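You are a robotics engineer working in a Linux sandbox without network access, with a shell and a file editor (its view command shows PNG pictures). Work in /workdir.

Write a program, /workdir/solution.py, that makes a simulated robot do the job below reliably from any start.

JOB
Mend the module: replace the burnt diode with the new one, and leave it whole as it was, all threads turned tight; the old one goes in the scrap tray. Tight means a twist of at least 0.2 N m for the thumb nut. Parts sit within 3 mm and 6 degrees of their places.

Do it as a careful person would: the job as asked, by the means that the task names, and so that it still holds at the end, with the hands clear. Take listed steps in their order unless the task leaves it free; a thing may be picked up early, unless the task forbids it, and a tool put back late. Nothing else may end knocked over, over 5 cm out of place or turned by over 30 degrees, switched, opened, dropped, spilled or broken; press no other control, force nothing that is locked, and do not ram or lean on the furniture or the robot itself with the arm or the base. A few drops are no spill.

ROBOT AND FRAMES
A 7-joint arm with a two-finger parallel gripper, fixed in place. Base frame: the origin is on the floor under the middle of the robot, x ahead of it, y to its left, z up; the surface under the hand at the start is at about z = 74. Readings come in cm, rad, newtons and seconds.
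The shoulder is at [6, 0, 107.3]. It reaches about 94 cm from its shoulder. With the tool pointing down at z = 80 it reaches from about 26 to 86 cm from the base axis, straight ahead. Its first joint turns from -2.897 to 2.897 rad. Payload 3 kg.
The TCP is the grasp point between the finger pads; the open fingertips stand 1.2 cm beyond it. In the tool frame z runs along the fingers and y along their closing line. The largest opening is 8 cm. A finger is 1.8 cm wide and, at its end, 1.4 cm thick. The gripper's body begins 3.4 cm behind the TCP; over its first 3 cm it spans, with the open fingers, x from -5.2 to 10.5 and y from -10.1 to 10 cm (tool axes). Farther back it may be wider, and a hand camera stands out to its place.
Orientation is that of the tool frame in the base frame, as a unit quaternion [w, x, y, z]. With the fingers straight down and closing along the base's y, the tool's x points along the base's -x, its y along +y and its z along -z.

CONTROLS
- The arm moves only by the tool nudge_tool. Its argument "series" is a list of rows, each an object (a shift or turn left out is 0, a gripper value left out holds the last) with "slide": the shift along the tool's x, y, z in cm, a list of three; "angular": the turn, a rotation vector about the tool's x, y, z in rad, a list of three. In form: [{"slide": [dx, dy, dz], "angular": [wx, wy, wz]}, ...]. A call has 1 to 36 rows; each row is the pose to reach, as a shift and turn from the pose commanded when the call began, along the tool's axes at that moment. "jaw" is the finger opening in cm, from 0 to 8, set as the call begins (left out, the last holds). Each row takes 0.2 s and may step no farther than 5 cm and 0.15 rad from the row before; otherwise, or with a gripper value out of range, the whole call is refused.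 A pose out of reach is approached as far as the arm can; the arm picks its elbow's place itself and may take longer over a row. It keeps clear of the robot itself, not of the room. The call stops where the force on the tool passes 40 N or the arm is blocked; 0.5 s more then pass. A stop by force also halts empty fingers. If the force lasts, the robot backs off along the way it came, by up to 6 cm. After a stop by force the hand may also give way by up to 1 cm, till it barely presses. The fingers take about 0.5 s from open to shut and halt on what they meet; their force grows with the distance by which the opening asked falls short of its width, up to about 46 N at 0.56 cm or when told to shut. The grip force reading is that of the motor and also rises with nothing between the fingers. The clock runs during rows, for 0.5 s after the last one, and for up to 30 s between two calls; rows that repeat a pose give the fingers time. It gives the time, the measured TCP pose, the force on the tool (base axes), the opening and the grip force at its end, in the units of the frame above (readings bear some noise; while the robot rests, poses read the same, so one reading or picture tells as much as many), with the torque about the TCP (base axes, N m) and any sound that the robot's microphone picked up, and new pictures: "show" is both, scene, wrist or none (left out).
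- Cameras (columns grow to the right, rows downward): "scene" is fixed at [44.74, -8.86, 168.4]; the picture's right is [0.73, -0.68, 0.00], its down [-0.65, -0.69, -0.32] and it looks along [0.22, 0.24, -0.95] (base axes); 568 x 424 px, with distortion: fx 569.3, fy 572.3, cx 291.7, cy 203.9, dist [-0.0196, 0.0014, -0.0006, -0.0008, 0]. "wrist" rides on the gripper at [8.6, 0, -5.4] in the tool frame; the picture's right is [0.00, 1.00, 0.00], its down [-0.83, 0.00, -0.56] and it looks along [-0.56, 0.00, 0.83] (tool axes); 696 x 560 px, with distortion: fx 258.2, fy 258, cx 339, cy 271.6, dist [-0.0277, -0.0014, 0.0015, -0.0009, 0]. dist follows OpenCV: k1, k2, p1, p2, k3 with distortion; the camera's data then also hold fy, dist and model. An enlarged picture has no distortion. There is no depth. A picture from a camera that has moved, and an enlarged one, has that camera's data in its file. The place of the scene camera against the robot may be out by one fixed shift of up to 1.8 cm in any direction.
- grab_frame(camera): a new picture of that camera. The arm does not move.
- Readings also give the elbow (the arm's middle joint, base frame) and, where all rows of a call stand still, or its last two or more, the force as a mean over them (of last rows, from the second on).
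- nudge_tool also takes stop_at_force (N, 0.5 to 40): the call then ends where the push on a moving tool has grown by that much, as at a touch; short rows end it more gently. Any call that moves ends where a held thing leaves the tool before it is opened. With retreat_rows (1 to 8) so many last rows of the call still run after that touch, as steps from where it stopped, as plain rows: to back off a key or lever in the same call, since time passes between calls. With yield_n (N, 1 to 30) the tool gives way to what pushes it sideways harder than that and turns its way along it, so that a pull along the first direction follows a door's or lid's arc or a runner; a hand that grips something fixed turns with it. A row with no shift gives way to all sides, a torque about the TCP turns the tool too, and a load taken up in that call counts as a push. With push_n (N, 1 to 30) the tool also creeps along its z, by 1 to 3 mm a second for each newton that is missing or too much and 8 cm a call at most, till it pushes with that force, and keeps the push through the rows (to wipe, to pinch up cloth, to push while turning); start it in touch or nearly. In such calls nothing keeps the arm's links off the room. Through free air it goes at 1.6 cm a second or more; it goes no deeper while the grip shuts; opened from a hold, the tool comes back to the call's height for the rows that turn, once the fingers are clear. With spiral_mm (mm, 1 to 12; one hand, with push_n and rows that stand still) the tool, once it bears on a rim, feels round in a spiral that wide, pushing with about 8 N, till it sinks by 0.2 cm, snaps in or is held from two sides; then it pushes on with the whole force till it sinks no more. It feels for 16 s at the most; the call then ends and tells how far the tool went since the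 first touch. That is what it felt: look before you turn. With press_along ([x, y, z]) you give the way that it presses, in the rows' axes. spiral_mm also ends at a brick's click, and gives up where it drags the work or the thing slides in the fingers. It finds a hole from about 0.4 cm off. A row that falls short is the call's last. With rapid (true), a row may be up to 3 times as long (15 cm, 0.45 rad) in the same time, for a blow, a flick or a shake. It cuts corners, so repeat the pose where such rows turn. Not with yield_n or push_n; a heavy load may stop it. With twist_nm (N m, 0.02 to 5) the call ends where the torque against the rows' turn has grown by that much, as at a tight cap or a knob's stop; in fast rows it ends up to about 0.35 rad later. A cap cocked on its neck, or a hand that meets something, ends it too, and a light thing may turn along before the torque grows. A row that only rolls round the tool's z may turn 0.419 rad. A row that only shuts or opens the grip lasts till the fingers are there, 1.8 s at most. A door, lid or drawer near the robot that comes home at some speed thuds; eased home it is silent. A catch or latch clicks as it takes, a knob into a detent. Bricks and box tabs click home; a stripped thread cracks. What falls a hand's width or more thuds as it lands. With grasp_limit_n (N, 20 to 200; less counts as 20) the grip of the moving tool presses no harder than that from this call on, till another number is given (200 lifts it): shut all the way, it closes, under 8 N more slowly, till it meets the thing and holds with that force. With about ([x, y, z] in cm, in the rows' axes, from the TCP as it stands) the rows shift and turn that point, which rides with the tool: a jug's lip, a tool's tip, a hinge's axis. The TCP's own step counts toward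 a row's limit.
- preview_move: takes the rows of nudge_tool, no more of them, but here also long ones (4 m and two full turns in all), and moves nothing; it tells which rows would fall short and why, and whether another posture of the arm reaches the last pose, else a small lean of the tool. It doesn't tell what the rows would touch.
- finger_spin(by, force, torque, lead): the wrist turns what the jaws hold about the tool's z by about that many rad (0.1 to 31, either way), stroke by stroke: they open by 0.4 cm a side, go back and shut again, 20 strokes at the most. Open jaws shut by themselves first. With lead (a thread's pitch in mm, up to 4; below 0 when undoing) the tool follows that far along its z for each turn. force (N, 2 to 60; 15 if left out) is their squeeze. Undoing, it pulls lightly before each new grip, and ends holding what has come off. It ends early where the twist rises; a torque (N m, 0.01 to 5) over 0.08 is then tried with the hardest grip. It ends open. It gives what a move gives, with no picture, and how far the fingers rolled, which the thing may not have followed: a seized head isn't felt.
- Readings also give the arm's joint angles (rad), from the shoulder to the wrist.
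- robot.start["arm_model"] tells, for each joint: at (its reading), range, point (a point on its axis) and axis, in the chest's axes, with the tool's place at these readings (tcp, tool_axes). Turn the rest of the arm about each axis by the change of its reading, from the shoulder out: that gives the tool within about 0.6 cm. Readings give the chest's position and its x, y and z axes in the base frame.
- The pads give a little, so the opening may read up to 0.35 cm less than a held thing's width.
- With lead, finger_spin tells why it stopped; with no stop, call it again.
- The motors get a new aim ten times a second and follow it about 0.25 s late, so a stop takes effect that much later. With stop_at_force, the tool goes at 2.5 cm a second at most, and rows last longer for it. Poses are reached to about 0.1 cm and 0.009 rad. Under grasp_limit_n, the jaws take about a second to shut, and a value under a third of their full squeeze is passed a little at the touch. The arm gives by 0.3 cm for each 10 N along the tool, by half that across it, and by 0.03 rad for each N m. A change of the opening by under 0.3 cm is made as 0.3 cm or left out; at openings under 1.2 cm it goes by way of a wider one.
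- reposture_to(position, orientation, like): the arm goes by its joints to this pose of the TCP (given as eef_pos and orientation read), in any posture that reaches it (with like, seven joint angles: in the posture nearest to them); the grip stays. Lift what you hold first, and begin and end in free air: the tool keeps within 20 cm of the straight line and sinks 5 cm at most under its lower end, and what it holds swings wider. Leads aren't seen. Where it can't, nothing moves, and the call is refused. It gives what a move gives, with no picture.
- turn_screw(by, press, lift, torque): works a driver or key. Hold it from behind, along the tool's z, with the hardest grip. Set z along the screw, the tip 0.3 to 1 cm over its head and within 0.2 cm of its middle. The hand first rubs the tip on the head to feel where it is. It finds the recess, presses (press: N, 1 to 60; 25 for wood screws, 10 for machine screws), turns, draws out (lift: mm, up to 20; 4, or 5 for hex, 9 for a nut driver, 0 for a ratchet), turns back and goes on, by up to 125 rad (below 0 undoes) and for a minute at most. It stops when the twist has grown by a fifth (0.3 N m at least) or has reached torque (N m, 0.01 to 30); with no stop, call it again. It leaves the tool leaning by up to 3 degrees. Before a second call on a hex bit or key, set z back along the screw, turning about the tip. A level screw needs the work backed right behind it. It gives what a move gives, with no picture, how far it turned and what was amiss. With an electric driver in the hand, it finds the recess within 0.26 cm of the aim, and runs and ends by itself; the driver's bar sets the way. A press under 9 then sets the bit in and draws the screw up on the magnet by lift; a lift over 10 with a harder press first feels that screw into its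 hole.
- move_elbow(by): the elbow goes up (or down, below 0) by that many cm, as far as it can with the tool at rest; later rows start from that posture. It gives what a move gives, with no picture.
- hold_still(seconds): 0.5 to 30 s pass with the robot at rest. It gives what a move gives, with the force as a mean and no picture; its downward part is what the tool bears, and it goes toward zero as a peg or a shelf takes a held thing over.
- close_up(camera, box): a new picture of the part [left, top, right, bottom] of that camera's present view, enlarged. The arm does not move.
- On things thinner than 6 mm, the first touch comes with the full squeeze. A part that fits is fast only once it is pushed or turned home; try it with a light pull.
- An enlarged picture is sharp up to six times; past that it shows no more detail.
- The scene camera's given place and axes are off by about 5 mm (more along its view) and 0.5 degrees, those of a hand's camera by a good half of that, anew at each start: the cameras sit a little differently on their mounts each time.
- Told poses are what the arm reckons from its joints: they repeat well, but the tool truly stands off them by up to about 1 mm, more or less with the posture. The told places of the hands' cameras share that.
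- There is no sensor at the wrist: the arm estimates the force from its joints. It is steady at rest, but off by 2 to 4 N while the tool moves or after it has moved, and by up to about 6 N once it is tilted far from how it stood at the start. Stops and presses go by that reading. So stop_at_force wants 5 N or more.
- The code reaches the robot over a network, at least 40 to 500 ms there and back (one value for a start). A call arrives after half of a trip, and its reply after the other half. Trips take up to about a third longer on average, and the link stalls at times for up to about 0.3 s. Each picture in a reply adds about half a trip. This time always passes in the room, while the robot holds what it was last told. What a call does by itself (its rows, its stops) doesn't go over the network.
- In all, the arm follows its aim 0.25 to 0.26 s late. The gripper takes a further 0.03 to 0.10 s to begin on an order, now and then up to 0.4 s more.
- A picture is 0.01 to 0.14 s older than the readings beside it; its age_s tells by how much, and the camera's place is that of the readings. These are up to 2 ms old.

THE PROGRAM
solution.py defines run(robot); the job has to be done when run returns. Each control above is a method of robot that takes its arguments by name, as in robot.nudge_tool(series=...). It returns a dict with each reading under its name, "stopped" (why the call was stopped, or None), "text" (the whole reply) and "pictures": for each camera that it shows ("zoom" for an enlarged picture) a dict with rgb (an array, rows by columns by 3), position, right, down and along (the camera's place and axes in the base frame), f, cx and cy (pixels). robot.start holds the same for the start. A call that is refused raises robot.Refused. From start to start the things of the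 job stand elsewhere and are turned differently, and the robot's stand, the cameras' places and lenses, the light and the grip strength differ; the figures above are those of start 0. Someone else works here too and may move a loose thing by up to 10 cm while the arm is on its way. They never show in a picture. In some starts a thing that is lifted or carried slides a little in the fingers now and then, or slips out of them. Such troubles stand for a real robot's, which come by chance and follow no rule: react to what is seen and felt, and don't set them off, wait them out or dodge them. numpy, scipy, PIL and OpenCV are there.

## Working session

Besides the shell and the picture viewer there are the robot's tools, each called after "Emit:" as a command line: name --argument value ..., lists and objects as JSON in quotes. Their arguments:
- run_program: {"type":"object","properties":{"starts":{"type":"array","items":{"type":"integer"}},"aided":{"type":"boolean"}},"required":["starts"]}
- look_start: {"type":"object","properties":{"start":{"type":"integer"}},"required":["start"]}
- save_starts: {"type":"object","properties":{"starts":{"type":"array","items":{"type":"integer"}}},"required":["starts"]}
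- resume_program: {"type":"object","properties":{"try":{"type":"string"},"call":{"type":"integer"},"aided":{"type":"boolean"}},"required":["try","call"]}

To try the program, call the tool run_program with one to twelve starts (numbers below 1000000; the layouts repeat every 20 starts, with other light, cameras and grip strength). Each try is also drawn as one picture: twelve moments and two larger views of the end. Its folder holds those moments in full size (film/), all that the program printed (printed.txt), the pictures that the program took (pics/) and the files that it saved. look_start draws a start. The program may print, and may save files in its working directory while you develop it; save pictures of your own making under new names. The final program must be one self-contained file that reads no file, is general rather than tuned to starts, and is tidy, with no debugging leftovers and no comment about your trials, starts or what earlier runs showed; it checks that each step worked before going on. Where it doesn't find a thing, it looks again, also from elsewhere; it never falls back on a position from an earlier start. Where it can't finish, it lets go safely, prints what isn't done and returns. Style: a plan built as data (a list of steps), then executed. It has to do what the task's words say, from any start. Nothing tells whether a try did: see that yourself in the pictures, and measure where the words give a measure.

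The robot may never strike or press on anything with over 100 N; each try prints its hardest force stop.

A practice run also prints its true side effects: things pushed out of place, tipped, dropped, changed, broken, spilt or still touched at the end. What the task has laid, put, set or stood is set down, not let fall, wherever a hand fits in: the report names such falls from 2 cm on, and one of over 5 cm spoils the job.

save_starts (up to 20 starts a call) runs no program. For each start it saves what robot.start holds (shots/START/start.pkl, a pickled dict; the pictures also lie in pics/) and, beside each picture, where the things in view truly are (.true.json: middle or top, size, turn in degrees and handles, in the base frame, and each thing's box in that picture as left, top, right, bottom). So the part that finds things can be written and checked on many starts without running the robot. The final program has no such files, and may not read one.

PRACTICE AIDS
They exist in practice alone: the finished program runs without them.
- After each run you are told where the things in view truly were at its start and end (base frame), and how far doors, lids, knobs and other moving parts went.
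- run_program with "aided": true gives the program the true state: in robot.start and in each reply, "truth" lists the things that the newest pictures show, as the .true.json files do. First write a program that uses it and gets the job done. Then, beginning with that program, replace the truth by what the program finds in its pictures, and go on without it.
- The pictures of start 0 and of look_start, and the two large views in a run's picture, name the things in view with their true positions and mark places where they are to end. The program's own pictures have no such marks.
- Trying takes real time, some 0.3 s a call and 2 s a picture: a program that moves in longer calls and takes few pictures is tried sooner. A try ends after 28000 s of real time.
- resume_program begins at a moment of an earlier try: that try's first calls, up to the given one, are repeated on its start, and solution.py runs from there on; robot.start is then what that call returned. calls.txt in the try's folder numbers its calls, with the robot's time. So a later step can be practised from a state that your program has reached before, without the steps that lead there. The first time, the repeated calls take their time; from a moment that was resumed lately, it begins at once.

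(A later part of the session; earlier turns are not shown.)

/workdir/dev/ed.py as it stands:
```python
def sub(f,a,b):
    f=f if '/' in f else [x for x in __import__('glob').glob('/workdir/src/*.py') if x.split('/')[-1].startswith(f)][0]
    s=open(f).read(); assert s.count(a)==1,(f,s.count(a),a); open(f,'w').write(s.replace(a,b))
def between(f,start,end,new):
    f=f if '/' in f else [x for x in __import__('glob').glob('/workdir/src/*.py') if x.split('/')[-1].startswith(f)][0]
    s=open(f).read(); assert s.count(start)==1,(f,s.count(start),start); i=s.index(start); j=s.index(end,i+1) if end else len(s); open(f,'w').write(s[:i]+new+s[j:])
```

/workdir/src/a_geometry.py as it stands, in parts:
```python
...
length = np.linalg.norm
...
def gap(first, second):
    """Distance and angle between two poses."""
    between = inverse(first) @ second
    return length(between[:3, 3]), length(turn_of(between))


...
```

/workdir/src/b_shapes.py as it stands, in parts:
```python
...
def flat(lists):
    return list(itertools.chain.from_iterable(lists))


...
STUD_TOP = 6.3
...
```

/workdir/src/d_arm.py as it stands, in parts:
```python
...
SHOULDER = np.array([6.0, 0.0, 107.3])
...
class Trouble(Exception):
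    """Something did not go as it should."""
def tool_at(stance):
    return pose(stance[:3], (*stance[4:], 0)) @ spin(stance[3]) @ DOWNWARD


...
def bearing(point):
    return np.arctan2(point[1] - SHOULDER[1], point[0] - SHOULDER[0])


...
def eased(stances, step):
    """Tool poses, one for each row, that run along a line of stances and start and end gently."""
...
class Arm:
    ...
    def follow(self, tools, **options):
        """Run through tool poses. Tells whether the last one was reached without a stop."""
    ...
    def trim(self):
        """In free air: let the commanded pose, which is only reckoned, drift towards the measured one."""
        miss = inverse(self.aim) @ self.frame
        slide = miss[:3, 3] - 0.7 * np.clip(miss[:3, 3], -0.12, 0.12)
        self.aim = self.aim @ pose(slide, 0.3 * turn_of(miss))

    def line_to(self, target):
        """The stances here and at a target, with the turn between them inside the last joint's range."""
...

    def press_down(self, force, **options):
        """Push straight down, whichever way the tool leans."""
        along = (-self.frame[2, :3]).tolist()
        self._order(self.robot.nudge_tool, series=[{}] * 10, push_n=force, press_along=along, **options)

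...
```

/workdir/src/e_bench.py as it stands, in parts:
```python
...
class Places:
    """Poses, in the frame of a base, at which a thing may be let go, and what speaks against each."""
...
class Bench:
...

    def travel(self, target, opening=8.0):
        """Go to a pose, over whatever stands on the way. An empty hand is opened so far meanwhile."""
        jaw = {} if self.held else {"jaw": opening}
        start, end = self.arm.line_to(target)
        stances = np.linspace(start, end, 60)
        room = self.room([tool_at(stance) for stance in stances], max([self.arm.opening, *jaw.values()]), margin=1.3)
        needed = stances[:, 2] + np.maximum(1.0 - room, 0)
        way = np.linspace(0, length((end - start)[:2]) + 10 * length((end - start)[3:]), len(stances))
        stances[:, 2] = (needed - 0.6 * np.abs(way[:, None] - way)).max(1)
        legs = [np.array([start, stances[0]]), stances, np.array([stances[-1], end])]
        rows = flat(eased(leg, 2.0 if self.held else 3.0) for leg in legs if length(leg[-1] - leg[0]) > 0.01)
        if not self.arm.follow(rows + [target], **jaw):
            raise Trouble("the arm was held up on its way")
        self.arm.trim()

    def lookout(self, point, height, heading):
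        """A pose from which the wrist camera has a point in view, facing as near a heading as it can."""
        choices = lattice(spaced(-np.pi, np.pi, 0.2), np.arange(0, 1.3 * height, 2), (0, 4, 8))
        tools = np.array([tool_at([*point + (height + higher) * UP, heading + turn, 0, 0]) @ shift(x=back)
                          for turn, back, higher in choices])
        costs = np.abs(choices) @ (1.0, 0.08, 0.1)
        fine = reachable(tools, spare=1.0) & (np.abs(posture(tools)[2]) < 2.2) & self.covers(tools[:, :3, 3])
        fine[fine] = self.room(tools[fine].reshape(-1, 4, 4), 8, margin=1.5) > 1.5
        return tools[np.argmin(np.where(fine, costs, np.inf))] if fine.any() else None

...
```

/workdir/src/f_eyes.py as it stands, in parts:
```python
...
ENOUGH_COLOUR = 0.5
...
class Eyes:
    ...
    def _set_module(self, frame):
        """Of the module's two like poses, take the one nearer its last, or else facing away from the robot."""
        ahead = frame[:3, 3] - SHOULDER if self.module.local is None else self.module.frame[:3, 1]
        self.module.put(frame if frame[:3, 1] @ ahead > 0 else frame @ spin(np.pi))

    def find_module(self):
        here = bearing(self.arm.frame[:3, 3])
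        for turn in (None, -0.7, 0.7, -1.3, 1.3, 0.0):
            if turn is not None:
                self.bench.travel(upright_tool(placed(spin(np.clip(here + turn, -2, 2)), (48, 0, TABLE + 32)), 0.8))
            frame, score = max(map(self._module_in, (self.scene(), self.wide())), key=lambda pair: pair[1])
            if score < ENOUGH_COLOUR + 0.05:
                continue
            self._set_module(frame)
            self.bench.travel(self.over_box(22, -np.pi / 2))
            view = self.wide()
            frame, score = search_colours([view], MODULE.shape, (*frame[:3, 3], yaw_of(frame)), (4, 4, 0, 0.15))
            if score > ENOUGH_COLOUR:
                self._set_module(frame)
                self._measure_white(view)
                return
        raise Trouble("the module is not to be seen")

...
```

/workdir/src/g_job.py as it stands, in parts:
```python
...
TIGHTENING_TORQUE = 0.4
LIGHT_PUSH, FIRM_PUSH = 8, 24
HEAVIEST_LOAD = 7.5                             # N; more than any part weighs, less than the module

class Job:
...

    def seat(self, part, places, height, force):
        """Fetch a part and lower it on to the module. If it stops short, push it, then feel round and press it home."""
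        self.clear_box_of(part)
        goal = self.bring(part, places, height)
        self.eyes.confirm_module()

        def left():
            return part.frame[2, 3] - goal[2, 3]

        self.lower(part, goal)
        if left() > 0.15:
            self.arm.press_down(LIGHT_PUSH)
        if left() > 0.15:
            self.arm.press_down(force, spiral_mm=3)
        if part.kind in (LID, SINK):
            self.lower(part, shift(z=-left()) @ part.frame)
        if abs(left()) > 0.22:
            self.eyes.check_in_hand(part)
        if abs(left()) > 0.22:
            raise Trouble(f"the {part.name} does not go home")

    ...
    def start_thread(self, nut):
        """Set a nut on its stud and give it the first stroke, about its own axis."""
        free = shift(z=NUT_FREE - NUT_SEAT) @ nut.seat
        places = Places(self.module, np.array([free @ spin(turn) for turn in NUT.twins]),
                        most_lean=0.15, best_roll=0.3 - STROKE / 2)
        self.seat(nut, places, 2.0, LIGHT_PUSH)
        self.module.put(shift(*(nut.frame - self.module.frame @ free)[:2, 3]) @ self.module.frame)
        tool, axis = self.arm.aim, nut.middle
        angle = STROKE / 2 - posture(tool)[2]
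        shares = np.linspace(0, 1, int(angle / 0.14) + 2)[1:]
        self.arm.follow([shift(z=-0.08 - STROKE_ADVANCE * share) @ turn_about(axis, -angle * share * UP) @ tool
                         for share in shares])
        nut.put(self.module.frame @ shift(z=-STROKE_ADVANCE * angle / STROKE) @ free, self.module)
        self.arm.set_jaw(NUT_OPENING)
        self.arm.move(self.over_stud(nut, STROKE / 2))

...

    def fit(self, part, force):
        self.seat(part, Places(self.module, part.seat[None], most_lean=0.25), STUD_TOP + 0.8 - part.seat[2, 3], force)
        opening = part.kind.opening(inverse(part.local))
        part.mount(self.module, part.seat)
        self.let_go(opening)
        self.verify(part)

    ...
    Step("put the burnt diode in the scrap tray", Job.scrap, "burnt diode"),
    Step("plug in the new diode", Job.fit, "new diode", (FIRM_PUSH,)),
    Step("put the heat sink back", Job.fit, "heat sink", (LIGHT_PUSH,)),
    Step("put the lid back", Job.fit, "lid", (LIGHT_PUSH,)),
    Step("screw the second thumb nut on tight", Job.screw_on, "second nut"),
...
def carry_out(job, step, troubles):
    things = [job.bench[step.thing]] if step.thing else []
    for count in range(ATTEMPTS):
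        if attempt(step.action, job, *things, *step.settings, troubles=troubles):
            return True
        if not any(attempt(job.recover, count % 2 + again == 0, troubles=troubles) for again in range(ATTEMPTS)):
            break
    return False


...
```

```bash
cd /workdir; cat dev/mk.sh dev/wrap.py dev/ed.py dev/show.sh dev/drop.py; ls dev runs
```

```text
#!/bin/bash
cd /workdir; cat src/*.py $1 dev/wrap.py > solution.py; python -c "import ast;ast.parse(open('solution.py').read())"


# ======================= development wrapper =======================
import sys as _sys, time as _time, pickle as _pickle, traceback as _tb
np.set_printoptions(precision=2, suppress=True, linewidth=220)
_LOG=[]; _S=dict(clock=0,truth={},pics=0,calls=[],short=[],job=None,n=0)
def log(*a): _LOG.append(f"[{_S['clock']:6.1f} #{_S['n']}] "+' '.join(str(x) for x in a))
def print(*a):
    log('>>>>',*a)
    if str(a[0]).startswith(('  trouble','Not done','The module','CRASH','END')): _S['short'].append(f"{_S['clock']:.0f}s {_S.get('step','')}: "+' '.join(map(str,a)))
    else: _S['step']=str(a[0])[:28]
def _who(k=2):
    f=_sys._getframe(k); out=[]
    while f and len(out)<3:
        if f.f_code.co_name[0]!='<': out.append(f.f_code.co_name)
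        f=f.f_back
    return '<'.join(out)
def _six(T): return np.r_[T[:3,3],np.degrees(turn_of(T))]
_fp=fit_pose
def fit_pose(views,shape,guess,spread,hiders=(),pivot=None):
    t=_time.process_time(); T,s=_fp(views,shape,guess,spread,hiders,pivot)
    P=shift(*guess[:3,3]) if pivot is None else pivot
    log('fit',_who(),'pic',[getattr(v,'no',None) for v in views],f'share {s:.2f} change',_six(inverse(P)@T@inverse(guess)@P),f'{_time.process_time()-t:.1f}s'); return T,s
_sc=search_colours
def search_colours(views,shape,place,spread,lying=np.eye(4),trials=1000):
    T,s=_sc(views,shape,place,spread,lying,trials)
    if s>0.3: log('   colours',_who(),[getattr(v,'no',None) for v in views],f'{s:.2f}',_six(T))
    return T,s
_vi=View.__init__
def _vinit(self,picture,*a,**k): _vi(self,picture,*a,**k); self.no=picture.get('no')
View.__init__=_vinit
_NAMES={'module':'upturned module','lid':'diode box lid','first nut':'thumb nut','second nut':'thumb nut','new diode':'diode','holder':'diode holder'}
_put=Thing.put
def _tput(self,frame,base=None):
    _put(self,frame,base); c=placed(frame,(0,0,3.15) if self.name=='module' else self.kind.bounds.mean(0))
    ts=_S['truth'].get(_NAMES.get(self.name,self.name),[]); out=''
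    if ts:
        t=min(ts,key=lambda t:length(c-t['centre'])); out=f"err {c-t['centre']} yaw {np.degrees(wrapped(yaw_of(frame)-np.radians(t['yaw']))):.1f} tilt {t['tilt']}"
    log('  put',self.name,_who(),'hand' if base is not None else '',_six(frame),out)
Thing.put=_tput
class _Rec:
    def __init__(s,r):
        s.r=r; s.Refused=r.Refused; s.start=r.start; s.note('start',{},r.start)
    def note(s,name,kw,rep):
        _S['clock']=rep.get('clock',_S['clock'])
        for cam,p in rep.get('pictures',{}).items(): p['no']=_S['pics']; _S['pics']+=1
        if rep.get('truth'):
            _S['truth']={}
            for t in rep['truth']:
                if 'centre' in t: _S['truth'].setdefault(t['name'],[]).append(t)
        _S['calls'].append((name,kw,{**rep,'pictures':{c:{k:v for k,v in p.items() if k!='rgb'} for c,p in rep.get('pictures',{}).items()}}))
        if name not in('start','grab_frame','close_up'):
            extra=rep['text'].split('chest axes')[-1].split('\n',1)[1:]
            extra=[l for l in ''.join(extra).split('\n') if l and not l.startswith('stops so far')]
            log('    ',name[:6],_who(5),len(kw.get('series',[])),{k:v for k,v in kw.items() if k!='series'},np.array(rep['eef_pos']),'F',rep['wrist_force'],'w',rep['grip_width'],rep['finger_force'],'q7',rep['joint angles'][6],*[e[:110] for e in extra])
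            _S['last']=len(_LOG)-1
    def __getattr__(s,name):
        def call(**kw):
            _S['n']+=1
            if _S['n']>1500: raise SystemError('too many calls')
            rep=getattr(s.r,name)(**kw); s.note(name,kw,rep); return rep
        return call
_ord=Arm._order
def _order(self,control,aim=None,**k):
    r=_ord(self,control,aim,**k)
    if aim is not None and length((self.frame-aim)[:3,3])>0.17: _LOG[_S['last']]+=f" MISS {(self.frame-aim)[:3,3]}"
    return r
Arm._order=_order
_ji=Job.__init__
def _jinit(self,robot): _ji(self,robot); _S['job']=self
Job.__init__=_jinit
class _Again:
    """recorded replies up to a call, then the live robot"""
    def __init__(s,r,run,upto):
        import glob
        s.r=r; s.Refused=r.Refused; s.calls=_pickle.load(open(f'/workdir/runs/{run}/calls.pkl','rb')); s.P=sorted(glob.glob(f'/workdir/runs/{run}/pics/*.png')); s.n=0; s.upto=upto
        s.start=s.full(s.calls[0][2])
    def full(s,rep):
        return {**rep,'pictures':{c:{**p,'rgb':cv2.imread(s.P[p['no']])[...,::-1].copy()} for c,p in rep.get('pictures',{}).items()}}
    def __getattr__(s,name):
        def call(**kw):
            if s.n>=s.upto: return getattr(s.r,name)(**kw)
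            s.n+=1; nm,_,rep=s.calls[s.n]; assert nm==name,(s.n,nm,name); return s.full(rep)
        return call
_run=run
def run(robot,folder='.'):
    if robot.start.get('clock',0)>2: robot=_Again(robot,*eval(open('/workdir/dev/resume.txt').read()))
    try: _run(_Rec(robot))
    except Exception: print('CRASH',_tb.format_exc()[-900:])
    finally:
        j=_S['job']
        if j: log('mounting',_six(j.eyes.mounting),j.eyes.white)
        print('END',f'cpu {_time.process_time():.0f}s')
        open(folder+'/log.txt','w').write('\n'.join(_LOG)+'\n'); _pickle.dump(_S['calls'],open(folder+'/calls.pkl','wb'))
        _sys.stdout.write('\n'.join(_S['short'])[-2200:]+'\n')
def sub(f,a,b):
    f=f if '/' in f else [x for x in __import__('glob').glob('/workdir/src/*.py') if x.split('/')[-1].startswith(f)][0]
    s=open(f).read(); assert s.count(a)==1,(f,s.count(a),a); open(f,'w').write(s.replace(a,b))
def between(f,start,end,new):
    f=f if '/' in f else [x for x in __import__('glob').glob('/workdir/src/*.py') if x.split('/')[-1].startswith(f)][0]
    s=open(f).read(); assert s.count(start)==1,(f,s.count(start),start); i=s.index(start); j=s.index(end,i+1) if end else len(s); open(f,'w').write(s[:i]+new+s[j:])
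#!/bin/bash
# show.sh folder from to n
sed -n "/$2/,/$3/p" $( [ -d runs/$1 ] && echo runs/$1 || echo dev/fk/$1 )/log.txt | sed 's/nudge_ _send<//; s/follow<//; s/<attempt//; s/the force on the tool changed by as much as was asked.*/touch/; s/  */ /g' | cut -c1-${5:-200} | awk '/fit check_in_hand/{c++; if(c%3!=1 && SH=="") next} {print}' SH=$SH | head -${4:-80}

# ---- practice only: lets carried things fall
import os as _os, pickle as _pk
_D=dict(rows=None,rng=None,plan=None)
_follow=Arm.follow
def _dfollow(self,tools,**options):
    if self.carrying and _D['rows'] is not None and not options:
        if _D['rows']<len(tools):
            k=_D['rows']; _D['rows']=None
            if k: _follow(self,tools[:k])
            self.carrying=False; log('!!!! DROP',_S['job'].bench.held.name,self.frame[:3,3])
            _follow(self,[self.aim]*2,jaw=min(8,self.opening+1.5)); _follow(self,tools[k:k+2]); raise Trouble('induced drop')
        _D['rows']-=len(tools)
    return _follow(self,tools,**options)
Arm.follow=_dfollow
dev:
b107.pkl
c1.py
cal_005_start0.pkl
cal_005_start3.pkl
dd.py
dl.py
drop.py
e1.py
e10.py
e2.py
e3.py
e4.py
e5.py
e6.py
e7.py
e8.py
e9.py
ed.py
fake.py
fk
found.pkl
l1.py
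m0.png
m1.png
m2.png
m3.png
mk.sh
mont.py
p1.py
p2.py
p3.py
p4.py
pv.py
q1.py
q2.py
q3.py
q4.py
q5.py
q6.py
q7.py
resume.txt
rp.py
s1.py
s2.py
s3.py
s4.out
s4.py
show.sh
t.png
tile.py
tr.py
v1.py
v2.py
v3.py
v4.py
wrap.py
xlib.py

runs:
002_start1
003_start13
004_start0
005_start0
005_start3
006_start0
007_start0
007_start11
007_start3
007_start9
008_start0
008_start11
008_start13
008_start21
008_start22
008_start28
008_start3
008_start9
009_start0
009_start1
009_start10
009_start12
009_start2
009_start3
009_start4
009_start5
009_start6
009_start7
009_start8
009_start9
010_start6
011_start6
012_start6
013_start6
014_start6
015_start8
016_start24
016_start25
016_start26
016_start27
016_start29
016_start30
016_start32
016_start35
016_start36
016_start38
016_start39
016_start48
017_start27
018_start2
019_start0
019_start1
019_start10
019_start11
019_start13
019_start2
019_start3
019_start4
019_start6
019_start7
019_start8
019_start9
020_start0
020_start1
020_start10
020_start11
020_start13
020_start2
020_start3
020_start4
020_start6
020_start7
020_start8
020_start9
021_start100
021_start101
021_start102
021_start103
021_start104
021_start105
021_start106
021_start107
022_start102
022_start107
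022_start108
022_start109
022_start110
022_start111
022_start112
022_start113
022_start114
022_start115
```

```bash
cd /workdir; cp -r src src_v4; cd dev; cat > /tmp/ed1.py <<'EOF'
from ed import *
between('e_', '    def travel(self, target, opening=8.0):', '    def lookout', '''    def travel(self, target, opening=8.0):
        """Go to a pose, round the robot and over whatever stands on the way. An empty hand is opened so far."""
        jaw, clearance, pace = ({}, 2.8, 2.0) if self.held else ({"jaw": opening}, 1.0, 3.0)
        start, end = self.arm.line_to(target)
        stances = np.linspace(start, end, 60)
        bearings = np.linspace(bearing(start), bearing(end), len(stances))
        radii = length(stances[:, :2] - SHOULDER[:2], axis=1)
        radii = np.maximum(radii, min(radii[0], radii[-1], 42))
        stances[:, :2] = SHOULDER[:2] + np.transpose(radii * [np.cos(bearings), np.sin(bearings)])
        room = self.room([tool_at(stance) for stance in stances], max([self.arm.opening, *jaw.values()]), margin=1.3)
        way = np.linspace(0, length((end - start)[:2]) + 10 * length((end - start)[3:]), len(stances))
        needed = stances[:, 2] + np.maximum(min(clearance, 1.0 + way[-1]) - room, 0)
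        stances[:, 2] = (needed - 0.6 * np.abs(way[:, None] - way)).max(1)
        legs = [np.array([start, stances[0]]), stances, np.array([stances[-1], end])]
        rows = flat(eased(leg, pace) for leg in legs if length(leg[-1] - leg[0]) > 0.01)
        if not self.arm.follow(rows + [target], **jaw) and np.greater(gap(self.arm.frame, target), (0.5, 0.05)).any():
            raise Trouble("the arm was held up on its way")
        self.arm.trim()

''')
sub('f_', '''            if score > ENOUGH_COLOUR:
                self._set_module(frame)''', '''            if score > ENOUGH_COLOUR * (0.7 if self.bench.held else 1):
                self._set_module(frame)''')
sub('d_', '''    def press_down(self, force, **options):''', '''    def press_down(self, **options):''')
sub('d_', 'series=[{}] * 10, push_n=force, press_along=along', 'series=[{}] * 10, press_along=along')
sub('g_', 'LIGHT_PUSH, FIRM_PUSH = 8, 24\n', '''LIGHT_PUSHES = ({"push_n": 8}, {"push_n": 8, "spiral_mm": 3})
FIRM_PUSHES = ({"push_n": 24, "spiral_mm": 3},)
''')
sub('g_', '''    def seat(self, part, places, height, force):
        """Fetch a part and lower it on to the module. If it stops short, push it, then feel round and press it home."""''',
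'''    def seat(self, part, places, height, pushes):
        """Fetch a part and lower it on to the module. While it stops short, try one push after the other."""''')
sub('g_', '''        if left() > 0.15:
            self.arm.press_down(LIGHT_PUSH)
        if left() > 0.15:
            self.arm.press_down(force, spiral_mm=3)
''', '''        for push in pushes:
            if left() > 0.15:
                self.arm.press_down(**push)
''')
sub('g_', 'self.seat(nut, places, 2.0, LIGHT_PUSH)', 'self.seat(nut, places, 2.0, LIGHT_PUSHES)')
sub('g_', '''    def fit(self, part, force):
        self.seat(part, Places(self.module, part.seat[None], most_lean=0.25), STUD_TOP + 0.8 - part.seat[2, 3], force)''',
'''    def fit(self, part, pushes):
        self.seat(part, Places(self.module, part.seat[None], most_lean=0.25), STUD_TOP + 2.5 - part.seat[2, 3], pushes)''')
sub('g_', '"new diode", (FIRM_PUSH,)', '"new diode", (FIRM_PUSHES,)')
sub('g_', '"heat sink", (LIGHT_PUSH,)', '"heat sink", (LIGHT_PUSHES,)')
sub('g_', '"lid", (LIGHT_PUSH,)', '"lid", (LIGHT_PUSHES,)')
sub('g_', 'count % 2 + again == 0', 'count % 3 < 2 and not again')
EOF
python /tmp/ed1.py 2>&1 || PYTHONPATH=. python /tmp/ed1.py; cd ..; dev/mk.sh; sed -n 1,60p dev/fake.py
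```

```text
Traceback (most recent call last):
  File "/tmp/ed1.py", line 1, in <module>
    from ed import *
ModuleNotFoundError: No module named 'ed'
"""crude offline stand-in: python fake.py seed [fault=step:kind ...]"""
import sys, os
sys.path.insert(0,'/workdir/dev')
from dl import *
G={}; exec(compile(source()+open('/workdir/dev/wrap.py').read(),'sol','exec'),G)
def boxf(b,col):
    out=[]
    for ax in range(3):
        for sd in (0,1):
            a,c=(ax+1)%3,(ax+2)%3; q=np.zeros((4,3)); q[:,ax]=b[sd,ax]; q[:,a]=b[[0,1,1,0],a]; q[:,c]=b[[0,0,1,1],c]
            out.append((q if sd else q[::-1],col))
    return out
def disc(r,z,col,x=0,y=0,n=20,up=True):
    a=np.arange(n)*2*np.pi/n; q=np.c_[x+r*np.cos(a),y+r*np.sin(a),np.full(n,z)]; return [(q if up else q[::-1],col)]
def cyl(r,z0,z1,col,x=0,y=0,n=12):
    t=disc(r,z1,col,x,y,n)[0][0]; b=t*[1,1,0]+[0,0,z0]
    return [(t,col),(b[::-1],col)]+[(np.array([b[i],b[(i+1)%n],t[(i+1)%n],t[i]]),col) for i in range(n)]
DK,GO,PA,TA,ME=(42,42,42),(170,125,35),(180,180,175),(130,100,72),(130,133,136)
def dio(col): return boxf(block(1.4,1.2,.9,2.7,-.2),col)+boxf(block(.4,1.2,.9,2.7,.7),(135,135,135))+cyl(.15,0,.9,(190,150,90),-.45,n=8)+cyl(.15,0,.9,(190,150,90),.45,n=8)
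MESH={'module':boxf(BACK_SHEET,PA)+flat(boxf(w,(140,142,145)) for w in walls(FRAME,BACK_SHEET))+boxf(block(13.58,5.58,.6,1.0),(25,25,25))+flat(boxf(w,DK) for w in walls(BOX_BASE,block(13,5,0,1)))+boxf(SOCKET_STRIP,(65,68,70))+flat(cyl(.3,3.8,6.15,ME,x)+cyl(.2,6.15,6.3,(170,170,170),x)+cyl(.6,1,3.8,DK,x) for x in STUDS),
 'lid':boxf(LID.bounds,DK)+[(np.array([(-2,-1.64,3.205),(2,-1.64,3.205),(0,1.78,3.205)]),(190,150,20))]+flat(disc(.38,3.205,(90,70,50),x) for x in STUDS),
 'heat sink':flat(boxf(b,ME) for b in SINK.shape.boxes)+flat(disc(.38,.305,(80,60,40),x) for x in STUDS),
 'nut':cyl(1.32,.5,1.5,GO,n=24)+cyl(.8,0,.5,(150,110,30),n=24)+disc(.32,1.505,(70,40,10))+disc(.32,-.005,(70,40,10),up=False),
 'diode':dio(DK),'burnt diode':dio((85,48,32)),
 'scrap tray':flat(boxf(b,(190,150,20)) for b in TRAY.solids),'holder':boxf(HOLDER.bounds,(60,100,170)),
 'leaflet':[(np.array([(-21,0,0),(21,0,0),(21,14,26),(-21,14,26.)]),PA)],
 'table':boxf(block(130,62,-2,0,x=18,y=14),TA)}
KIND={'module':MODULE,'lid':LID,'heat sink':SINK,'nut':NUT,'diode':DIODE,'burnt diode':BURNT_DIODE,'scrap tray':TRAY,'holder':HOLDER,'leaflet':LEAFLET}
def render(cam,f,cx,cy,size,items):
    W,H=size; im=np.zeros((H,W,3),np.float32)+(50,60,85); zb=np.full((H,W),1e9,np.float32); B=inverse(cam)
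    for T,mesh in items:
        L=B@T
        for q,col in mesh:
            p=q@L[:3,:3].T+L[:3,3]; n=np.cross(p[1]-p[0],p[2]-p[1]); n/=length(n); d=n@p[0]
            if d>=0 or p[:,2].max()<1: continue
            if p[:,2].min()<1:
                o=[]
                for a,b in zip(p,np.roll(p,-1,0)):
                    if a[2]>=1: o.append(a)
                    if (a[2]>=1)!=(b[2]>=1): o.append(a+(b-a)*(1-a[2])/(b[2]-a[2]))
                p=np.array(o)
            px=p[:,:2]/p[:,2:]*f+(cx,cy); x0,y0=np.clip(px.min(0)-1,0,size).astype(int); x1,y1=np.clip(px.max(0)+2,0,size).astype(int)
            if x1<=x0 or y1<=y0: continue
            X,Y=np.meshgrid(np.arange(x0,x1,dtype=np.float32),np.arange(y0,y1,dtype=np.float32),sparse=True); m=np.ones((y1-y0,x1-x0),bool)
            for a,b in zip(px,np.roll(px,-1,0)): m&=(b[0]-a[0])*(Y-a[1])-(b[1]-a[1])*(X-a[0])<=0
            z=d/(n[0]*(X-cx)/f+n[1]*(Y-cy)/f+n[2]+1e-12); m&=z<zb[y0:y1,x0:x1]; zb[y0:y1,x0:x1][m]=z[m]
            wn=cam[:3,:3]@n; im[y0:y1,x0:x1][m]=np.array(col)*(0.68+0.32*wn[2]+0.1*wn[0]+0.05*wn[1])
    return np.clip(cv2.GaussianBlur(im,(0,0),.7)+np.random.normal(0,1.2,(H,W,1)),0,255).astype(np.uint8)
class Fake:
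    class Refused(Exception): pass
    def __init__(s,seed,faults=()):
        r=s.rng=np.random.default_rng(seed); s.faults=list(faults); s.clock=0; s.notes=[]; s.pics=[]
        d=pickle.load(open(f'/workdir/shots/{seed%20}/start.pkl','rb')); s.scene=d['pictures']['scene']
        tr={t['name']:t for t in json.load(open(f'/workdir/shots/{seed%20}/pics/000_scene.true.json'))['things'] if 'centre' in t}
        m=tr['upturned module']; M=tp(*m['centre'][:2],m['yaw']); di=tr['diode']; s.T={}
        def add(n,k,T): s.T[n]=Thing(n,KIND[k],None,T,True); s.T[n].mesh=MESH[k]
        add('module','module',M); s.table=M
        s.way=spin(np.pi*r.integers(2)); s.slot=r.integers(3)
        s.seats={'lid':shift(z=LID_SEAT),'heat sink':shift(z=SINK_SEAT)}
        for n,T in s.seats.items(): add(n,n,M@T)
```

```bash
cd /workdir; export OMP_NUM_THREADS=1 OPENBLAS_NUM_THREADS=1; grep -n "FIRM_PUSHES\|count % 3" src/g_job.py; (timeout 500 python dev/fake.py 3 slide:lid:10:0.1 2>&1 | tail -8) & (timeout 500 python dev/fake.py 8 slip:new:12 2>&1 | tail -8); wait
```

```text
11:FIRM_PUSHES = ({"push_n": 24, "spiral_mm": 3},)
357:    Step("plug in the new diode", Job.fit, "new diode", (FIRM_PUSHES,)),
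381:        if not any(attempt(job.recover, count % 3 < 2 and not again, troubles=troubles) for again in range(ATTEMPTS)):
709s screw the first thumb nut on: The module is mended.
713s screw the first thumb nut on: END cpu 28s
seed 3 OK ["262s FAULT ['slide', 'lid', '10', '0.1']", '340s toppled burnt']
370s plug in the new diode:   trouble: it slipped out of the fingers
829s screw the first thumb nut on: The module is mended.
832s screw the first thumb nut on: END cpu 72s
seed 8 OK ['334s toppled burnt', "369s FAULT ['slip', 'new', '12']", '369s fell new 15.4 [ 31.93  61.56  77.3   50.87 172.66   0.  ]', '438s settled new 0.39 tilt 1.57']
```

Emit:
run_program --starts '[114,107,116,117,118,119,120,121,122,123,124,125]' --aided true

```text
start 114: the program ran to its end; ended at 769 s after 296 calls; force stops 0; side effects: none; picture: runs/023_start114/film.png
truly, at the start (base frame, cm): upturned module middle [30.8, 65.7, 77.1], turned -44.0 degrees; diode box lid middle [30.8, 65.7, 77.8], turned -44.0 degrees; diode middle [10.5, 75.9, 75.3], turned -71.0 degrees; thumb nut middle [27.2, 69.2, 80.1], turned -44.0 degrees; thumb nut middle [34.4, 62.3, 80.1], turned -44.0 degrees; scrap tray top [53.7, 50.6, 74.4], turned -45.0 degrees; scrap tray middle [53.7, 50.6, 75.4], turned -45.0 degrees; diode holder middle [19.8, 87.4, 74.8], turned -45.0 degrees
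truly, at the end (base frame, cm): upturned module middle [30.3, 65.4, 77.1], turned -44.0 degrees; diode box lid middle [30.3, 65.4, 77.8], turned -44.0 degrees; thumb nut middle [26.7, 68.8, 80.1], turned 71.0 degrees; thumb nut middle [33.9, 61.9, 80.1], turned 77.0 degrees; burnt diode middle [52.4, 50.7, 75.0], turned -90.0 degrees; scrap tray top [53.7, 50.7, 74.4], turned -45.0 degrees; scrap tray middle [53.7, 50.7, 75.4], turned -45.0 degrees; diode holder middle [19.8, 87.4, 74.8], turned -45.0 degrees; leaflet middle [54.9, 80.7, 87.3], turned -53.0 degrees
765s screw the first thumb nut on: The module is mended.
769s screw the first thumb nut on: END cpu 23s

start 107: the program ran to its end; ended at 716 s after 307 calls; force stops 0; side effects: none; picture: runs/023_start107/film.png
truly, at the start (base frame, cm): upturned module middle [61.2, 19.4, 77.1], turned -92.0 degrees; diode box lid middle [61.2, 19.4, 77.8], turned -92.0 degrees; diode middle [78.2, 51.6, 75.3], turned -159.0 degrees; thumb nut middle [61.3, 24.4, 80.1], turned -92.0 degrees; thumb nut middle [61.0, 14.4, 80.1], turned -92.0 degrees; scrap tray top [63.8, -7.2, 74.4], turned -90.0 degrees
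truly, at the end (base frame, cm): upturned module middle [60.9, 19.6, 77.1], turned -91.0 degrees; diode box lid middle [60.8, 19.6, 77.8], turned -91.0 degrees; thumb nut middle [61.0, 24.6, 80.1], turned 3.0 degrees; thumb nut middle [60.8, 14.6, 80.1], turned 50.0 degrees; burnt diode middle [63.0, -6.4, 75.0], turned -134.0 degrees; scrap tray top [63.8, -7.2, 74.4], turned -90.0 degrees; scrap tray middle [63.8, -7.2, 75.4], turned -90.0 degrees; diode holder middle [65.8, 42.8, 74.8], turned -90.0 degrees; leaflet middle [88.2, 18.0, 87.3], turned -84.0 degrees
712s screw the first thumb nut on: The module is mended.
716s screw the first thumb nut on: END cpu 21s

start 116: the program ran to its end; ended at 855 s after 324 calls; force stops 0; side effects: none; picture: runs/023_start116/film.png
truly, at the start (base frame, cm): upturned module middle [42.1, 56.3, 77.1], turned -40.0 degrees; diode box lid middle [42.1, 56.3, 77.8], turned -40.0 degrees; diode middle [24.8, 80.7, 75.3], turned 79.0 degrees; thumb nut middle [38.3, 59.5, 80.1], turned -40.0 degrees; thumb nut middle [45.9, 53.1, 80.1], turned -40.0 degrees; scrap tray top [64.3, 40.0, 74.4], turned -45.0 degrees; scrap tray middle [64.3, 40.0, 75.4], turned -45.0 degrees
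truly, at the end (base frame, cm): upturned module middle [41.7, 56.7, 77.1], turned -40.0 degrees; diode box lid middle [41.7, 56.8, 77.8], turned -40.0 degrees; thumb nut middle [37.9, 59.9, 80.1], turned 61.0 degrees; thumb nut middle [45.5, 53.5, 80.1], turned 171.0 degrees; burnt diode middle [62.9, 39.8, 75.0], turned -87.0 degrees; scrap tray top [64.4, 40.1, 74.4], turned -45.0 degrees; diode holder middle [30.4, 76.8, 74.8], turned -45.0 degrees; scrap tray middle [64.4, 40.1, 75.4], turned -45.0 degrees
148s take off the first thumb nut:   trouble: it slipped out of the fingers
851s screw the first thumb nut on: The module is mended.
855s screw the first thumb nut on: END cpu 26s

start 117: the program ran to its end; ended at 759 s after 315 calls; force stops 0; side effects: none; picture: runs/023_start117/film.png
truly, at the start (base frame, cm): upturned module middle [36.4, 64.1, 77.1], turned -44.0 degrees; diode box lid middle [36.4, 64.1, 77.8], turned -44.0 degrees; diode middle [13.8, 78.7, 75.3], turned 79.0 degrees; thumb nut middle [32.8, 67.6, 80.1], turned -44.0 degrees; thumb nut middle [40.0, 60.6, 80.1], turned -44.0 degrees; scrap tray top [57.3, 47.1, 74.4], turned -45.0 degrees; scrap tray middle [57.3, 47.1, 75.4], turned -45.0 degrees
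truly, at the end (base frame, cm): upturned module middle [36.9, 63.9, 77.1], turned -45.0 degrees; diode box lid middle [36.9, 64.0, 77.8], turned -44.0 degrees; thumb nut middle [33.3, 67.4, 80.1], turned 109.0 degrees; thumb nut middle [40.4, 60.4, 80.1], turned 124.0 degrees; burnt diode middle [56.0, 47.1, 75.0], turned -90.0 degrees; scrap tray top [57.3, 47.1, 74.4], turned -45.0 degrees; scrap tray middle [57.3, 47.1, 75.4], turned -45.0 degrees; diode holder middle [23.3, 83.9, 74.8], turned -45.0 degrees
404s plug in the new diode:   trouble: the new diode does not go home
756s screw the first thumb nut on: The module is mended.
759s screw the first thumb nut on: END cpu 23s

start 118: the program ran to its end; ended at 80 s after 46 calls; force stops 6, the hardest at 63 N; side effects: none; picture: runs/023_start118/film.png
truly, at the start (base frame, cm): upturned module middle [32.2, 44.3, 77.1], turned -51.0 degrees; diode box lid middle [32.2, 44.3, 77.8], turned -51.0 degrees; diode middle [30.0, 79.6, 75.3], turned -70.0 degrees; thumb nut middle [29.0, 48.2, 80.1], turned -51.0 degrees; thumb nut middle [35.3, 40.5, 80.1], turned -51.0 degrees; scrap tray top [53.7, 29.4, 74.4], turned -45.0 degrees; scrap tray middle [53.7, 29.4, 75.4], turned -45.0 degrees
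truly, at the end (base frame, cm): upturned module middle [32.2, 44.3, 77.1], turned -51.0 degrees; diode box lid middle [32.2, 44.3, 77.8], turned -51.0 degrees; diode middle [30.0, 79.6, 75.3], turned -70.0 degrees; thumb nut middle [29.0, 48.2, 80.1], turned -51.0 degrees; thumb nut middle [35.3, 40.5, 80.1], turned -51.0 degrees; scrap tray top [53.7, 29.4, 74.4], turned -45.0 degrees
4s survey the table:   trouble: the arm was held up on its way
18s survey the table:   trouble: the arm was held up on its way
31s survey the table:   trouble: the arm was held up on its way
44s survey the table:   trouble: the arm was held up on its way
58s survey the table:   trouble: the arm was held up on its way
72s survey the table:   trouble: the arm was held up on its way
76s survey the table: Not done: survey the table; find the scrap tray; find the new diode; take off the first thumb nut; take off the second thumb nut; take off the lid; look at the heat sink; take off the heat sink; look at the diodes; put the burnt diode in the scrap tray; plug in the new diode; put the heat sink back; put the lid back; screw the second thumb nut on tight; screw the first thumb nut on tight
79s survey the table: END cpu 6s

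start 119: the program ran to its end; ended at 834 s after 305 calls; force stops 0; side effects: none; picture: runs/023_start119/film.png
truly, at the start (base frame, cm): upturned module middle [34.0, 66.5, 77.1], turned -47.0 degrees; diode box lid middle [34.0, 66.5, 77.8], turned -47.0 degrees; diode middle [15.6, 80.3, 75.3], turned 153.0 degrees; thumb nut middle [30.6, 70.2, 80.1], turned -47.0 degrees; thumb nut middle [37.4, 62.9, 80.1], turned -47.0 degrees; scrap tray top [53.7, 50.6, 74.4], turned -45.0 degrees
truly, at the end (base frame, cm): upturned module middle [34.1, 66.1, 77.1], turned -47.0 degrees; diode box lid middle [34.1, 66.2, 77.8], turned -46.0 degrees; thumb nut middle [30.6, 69.8, 80.1], turned 105.0 degrees; thumb nut middle [37.5, 62.5, 80.1], turned 105.0 degrees; burnt diode middle [54.0, 50.7, 75.7], turned -90.0 degrees; scrap tray top [53.8, 50.7, 74.4], turned -45.0 degrees; scrap tray middle [53.8, 50.7, 75.4], turned -45.0 degrees; diode holder middle [19.8, 87.4, 74.8], turned -45.0 degrees
830s screw the first thumb nut on: The module is mended.
834s screw the first thumb nut on: END cpu 22s

start 120: the program ran to its end; ended at 725 s after 301 calls; force stops 0; side effects: none; picture: runs/023_start120/film.png
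truly, at the start (base frame, cm): upturned module middle [63.1, 10.0, 77.1], turned -84.0 degrees; diode box lid middle [63.1, 10.0, 77.8], turned -84.0 degrees; diode middle [70.5, 41.1, 75.3], turned -135.0 degrees; thumb nut middle [62.6, 14.9, 80.1], turned -84.0 degrees; thumb nut middle [63.7, 5.0, 80.1], turned -84.0 degrees; scrap tray top [63.8, -17.2, 74.4], turned -90.0 degrees; scrap tray middle [63.8, -17.2, 75.4], turned -90.0 degrees; diode holder middle [65.8, 32.8, 74.8], turned -90.0 degrees; leaflet middle [93.7, 8.8, 87.3], turned -92.0 degrees
truly, at the end (base frame, cm): upturned module middle [62.9, 10.3, 77.1], turned -83.0 degrees; diode box lid middle [63.0, 10.4, 77.8], turned -84.0 degrees; thumb nut middle [62.4, 15.2, 80.1], turned 77.0 degrees; thumb nut middle [63.5, 5.3, 80.1], turned 63.0 degrees; burnt diode middle [63.8, -17.5, 75.8], turned -134.0 degrees; scrap tray top [63.8, -17.2, 74.4], turned -90.0 degrees; diode holder middle [65.8, 32.8, 74.8], turned -90.0 degrees; scrap tray middle [63.8, -17.2, 75.4], turned -90.0 degrees
722s screw the first thumb nut on: The module is mended.
725s screw the first thumb nut on: END cpu 21s

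start 121: the program ran to its end; ended at 850 s after 334 calls; force stops 0; side effects: none; picture: runs/023_start121/film.png
truly, at the start (base frame, cm): upturned module middle [33.3, 59.3, 77.1], turned -43.0 degrees; diode box lid middle [33.3, 59.3, 77.8], turned -43.0 degrees; diode middle [0.9, 63.3, 75.3], turned -71.0 degrees; thumb nut middle [29.6, 62.7, 80.1], turned -43.0 degrees; thumb nut middle [36.9, 55.9, 80.1], turned -43.0 degrees; scrap tray top [50.2, 40.0, 74.4], turned -45.0 degrees; diode holder middle [16.2, 76.8, 74.8], turned -45.0 degrees
truly, at the end (base frame, cm): upturned module middle [33.1, 58.9, 77.1], turned -43.0 degrees; diode box lid middle [33.2, 59.0, 77.8], turned -43.0 degrees; thumb nut middle [29.4, 62.4, 80.1], turned 152.0 degrees; thumb nut middle [36.7, 55.5, 80.1], turned 124.0 degrees; burnt diode middle [48.7, 40.1, 75.0], turned -90.0 degrees; scrap tray top [50.2, 40.1, 74.4], turned -45.0 degrees; scrap tray middle [50.2, 40.1, 75.4], turned -45.0 degrees; diode holder middle [16.2, 76.8, 74.8], turned -45.0 degrees; leaflet middle [47.6, 80.4, 87.3], turned -41.0 degrees
846s screw the first thumb nut on: The module is mended.
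850s screw the first thumb nut on: END cpu 45s

start 122: the program ran to its end; ended at 878 s after 339 calls; force stops 0; side effects: none; picture: runs/023_start122/film.png
truly, at the start (base frame, cm): upturned module middle [36.6, 55.3, 77.1], turned -49.0 degrees; diode box lid middle [36.6, 55.3, 77.8], turned -49.0 degrees; diode middle [17.4, 71.7, 75.3], turned -33.0 degrees; thumb nut middle [33.3, 59.0, 80.1], turned -49.0 degrees; thumb nut middle [39.9, 51.5, 80.1], turned -49.0 degrees; scrap tray top [57.3, 40.0, 74.4], turned -45.0 degrees; scrap tray middle [57.3, 40.0, 75.4], turned -45.0 degrees
truly, at the end (base frame, cm): upturned module middle [36.7, 55.8, 77.1], turned -47.0 degrees; diode box lid middle [36.8, 55.9, 77.8], turned -47.0 degrees; thumb nut middle [33.3, 59.5, 80.1], turned -60.0 degrees; thumb nut middle [40.1, 52.2, 80.1], turned 155.0 degrees; burnt diode middle [55.7, 40.0, 75.0], turned -90.0 degrees; scrap tray top [57.4, 40.1, 74.4], turned -45.0 degrees; scrap tray middle [57.4, 40.1, 75.4], turned -45.0 degrees; diode holder middle [23.3, 76.8, 74.8], turned -45.0 degrees
329s take off the second thumb nu:   trouble: it slipped out of the fingers
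742s screw the first thumb nut on:   trouble: it slipped out of the fingers
875s screw the first thumb nut on: The module is mended.
878s screw the first thumb nut on: END cpu 31s

start 123: the program ran to its end; ended at 852 s after 308 calls; force stops 0; side effects: none; picture: runs/023_start123/film.png
truly, at the start (base frame, cm): upturned module middle [38.8, 43.2, 77.1], turned -45.0 degrees; diode box lid middle [38.8, 43.2, 77.8], turned -45.0 degrees; diode middle [29.7, 72.5, 75.3], turned 159.0 degrees; thumb nut middle [35.2, 46.7, 80.1], turned -45.0 degrees; thumb nut middle [42.3, 39.6, 80.1], turned -45.0 degrees; scrap tray top [60.8, 29.4, 74.4], turned -45.0 degrees; scrap tray middle [60.8, 29.4, 75.4], turned -45.0 degrees; diode holder middle [26.9, 66.2, 74.8], turned -45.0 degrees; leaflet middle [65.5, 68.4, 87.3], turned -49.0 degrees
truly, at the end (base frame, cm): upturned module middle [39.0, 43.4, 77.1], turned -45.0 degrees; diode box lid middle [39.0, 43.5, 77.8], turned -45.0 degrees; thumb nut middle [35.5, 47.0, 80.1], turned -134.0 degrees; thumb nut middle [42.5, 39.8, 80.1], turned 130.0 degrees; burnt diode middle [59.4, 29.5, 75.0], turned -90.0 degrees; scrap tray top [60.9, 29.5, 74.4], turned -45.0 degrees; scrap tray middle [60.9, 29.5, 75.4], turned -45.0 degrees; diode holder middle [26.9, 66.2, 74.8], turned -45.0 degrees
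848s screw the first thumb nut on: The module is mended.
852s screw the first thumb nut on: END cpu 26s

start 124: the program ran to its end; ended at 779 s after 329 calls; force stops 0; side effects: none; picture: runs/023_start124/film.png
truly, at the start (base frame, cm): upturned module middle [36.4, 58.4, 77.1], turned -45.0 degrees; diode box lid middle [36.4, 58.4, 77.8], turned -45.0 degrees; diode middle [20.7, 83.5, 75.3], turned -160.0 degrees; thumb nut middle [32.9, 61.9, 80.1], turned -45.0 degrees; thumb nut middle [39.9, 54.9, 80.1], turned -45.0 degrees; scrap tray top [60.8, 43.6, 74.4], turned -45.0 degrees; diode holder middle [26.8, 80.3, 74.8], turned -45.0 degrees
truly, at the end (base frame, cm): upturned module middle [36.4, 58.7, 77.1], turned -45.0 degrees; diode box lid middle [36.5, 58.8, 77.8], turned -45.0 degrees; thumb nut middle [32.9, 62.2, 80.1], turned 74.0 degrees; thumb nut middle [40.0, 55.2, 80.1], turned 126.0 degrees; burnt diode middle [61.0, 43.6, 75.8], turned -90.0 degrees; scrap tray top [60.8, 43.6, 74.4], turned -45.0 degrees; scrap tray middle [60.8, 43.6, 75.4], turned -45.0 degrees; diode holder middle [26.8, 80.3, 74.8], turned -45.0 degrees
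476s put the lid back:   trouble: it slipped out of the fingers
775s screw the first thumb nut on: The module is mended.
779s screw the first thumb nut on: END cpu 32s

start 125: the program ran to its end; ended at 745 s after 299 calls; force stops 0; side effects: none; picture: runs/023_start125/film.png
truly, at the start (base frame, cm): upturned module middle [37.8, 57.7, 77.1], turned -33.0 degrees; diode box lid middle [37.8, 57.7, 77.8], turned -33.0 degrees; diode middle [30.3, 81.1, 75.3], turned 117.0 degrees; thumb nut middle [33.6, 60.5, 80.1], turned -33.0 degrees; thumb nut middle [42.0, 55.0, 80.1], turned -33.0 degrees; scrap tray top [57.3, 40.0, 74.4], turned -45.0 degrees
truly, at the end (base frame, cm): upturned module middle [37.5, 58.1, 77.1], turned -33.0 degrees; diode box lid middle [37.5, 58.1, 77.8], turned -33.0 degrees; thumb nut middle [33.3, 60.8, 80.1], turned 142.0 degrees; thumb nut middle [41.7, 55.3, 80.1], turned 115.0 degrees; burnt diode middle [57.4, 40.0, 75.7], turned -91.0 degrees; scrap tray top [57.3, 40.1, 74.4], turned -45.0 degrees; scrap tray middle [57.3, 40.1, 75.4], turned -45.0 degrees; diode holder middle [23.3, 76.8, 74.8], turned -45.0 degrees
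741s screw the first thumb nut on: The module is mended.
745s screw the first thumb nut on: END cpu 20s
```

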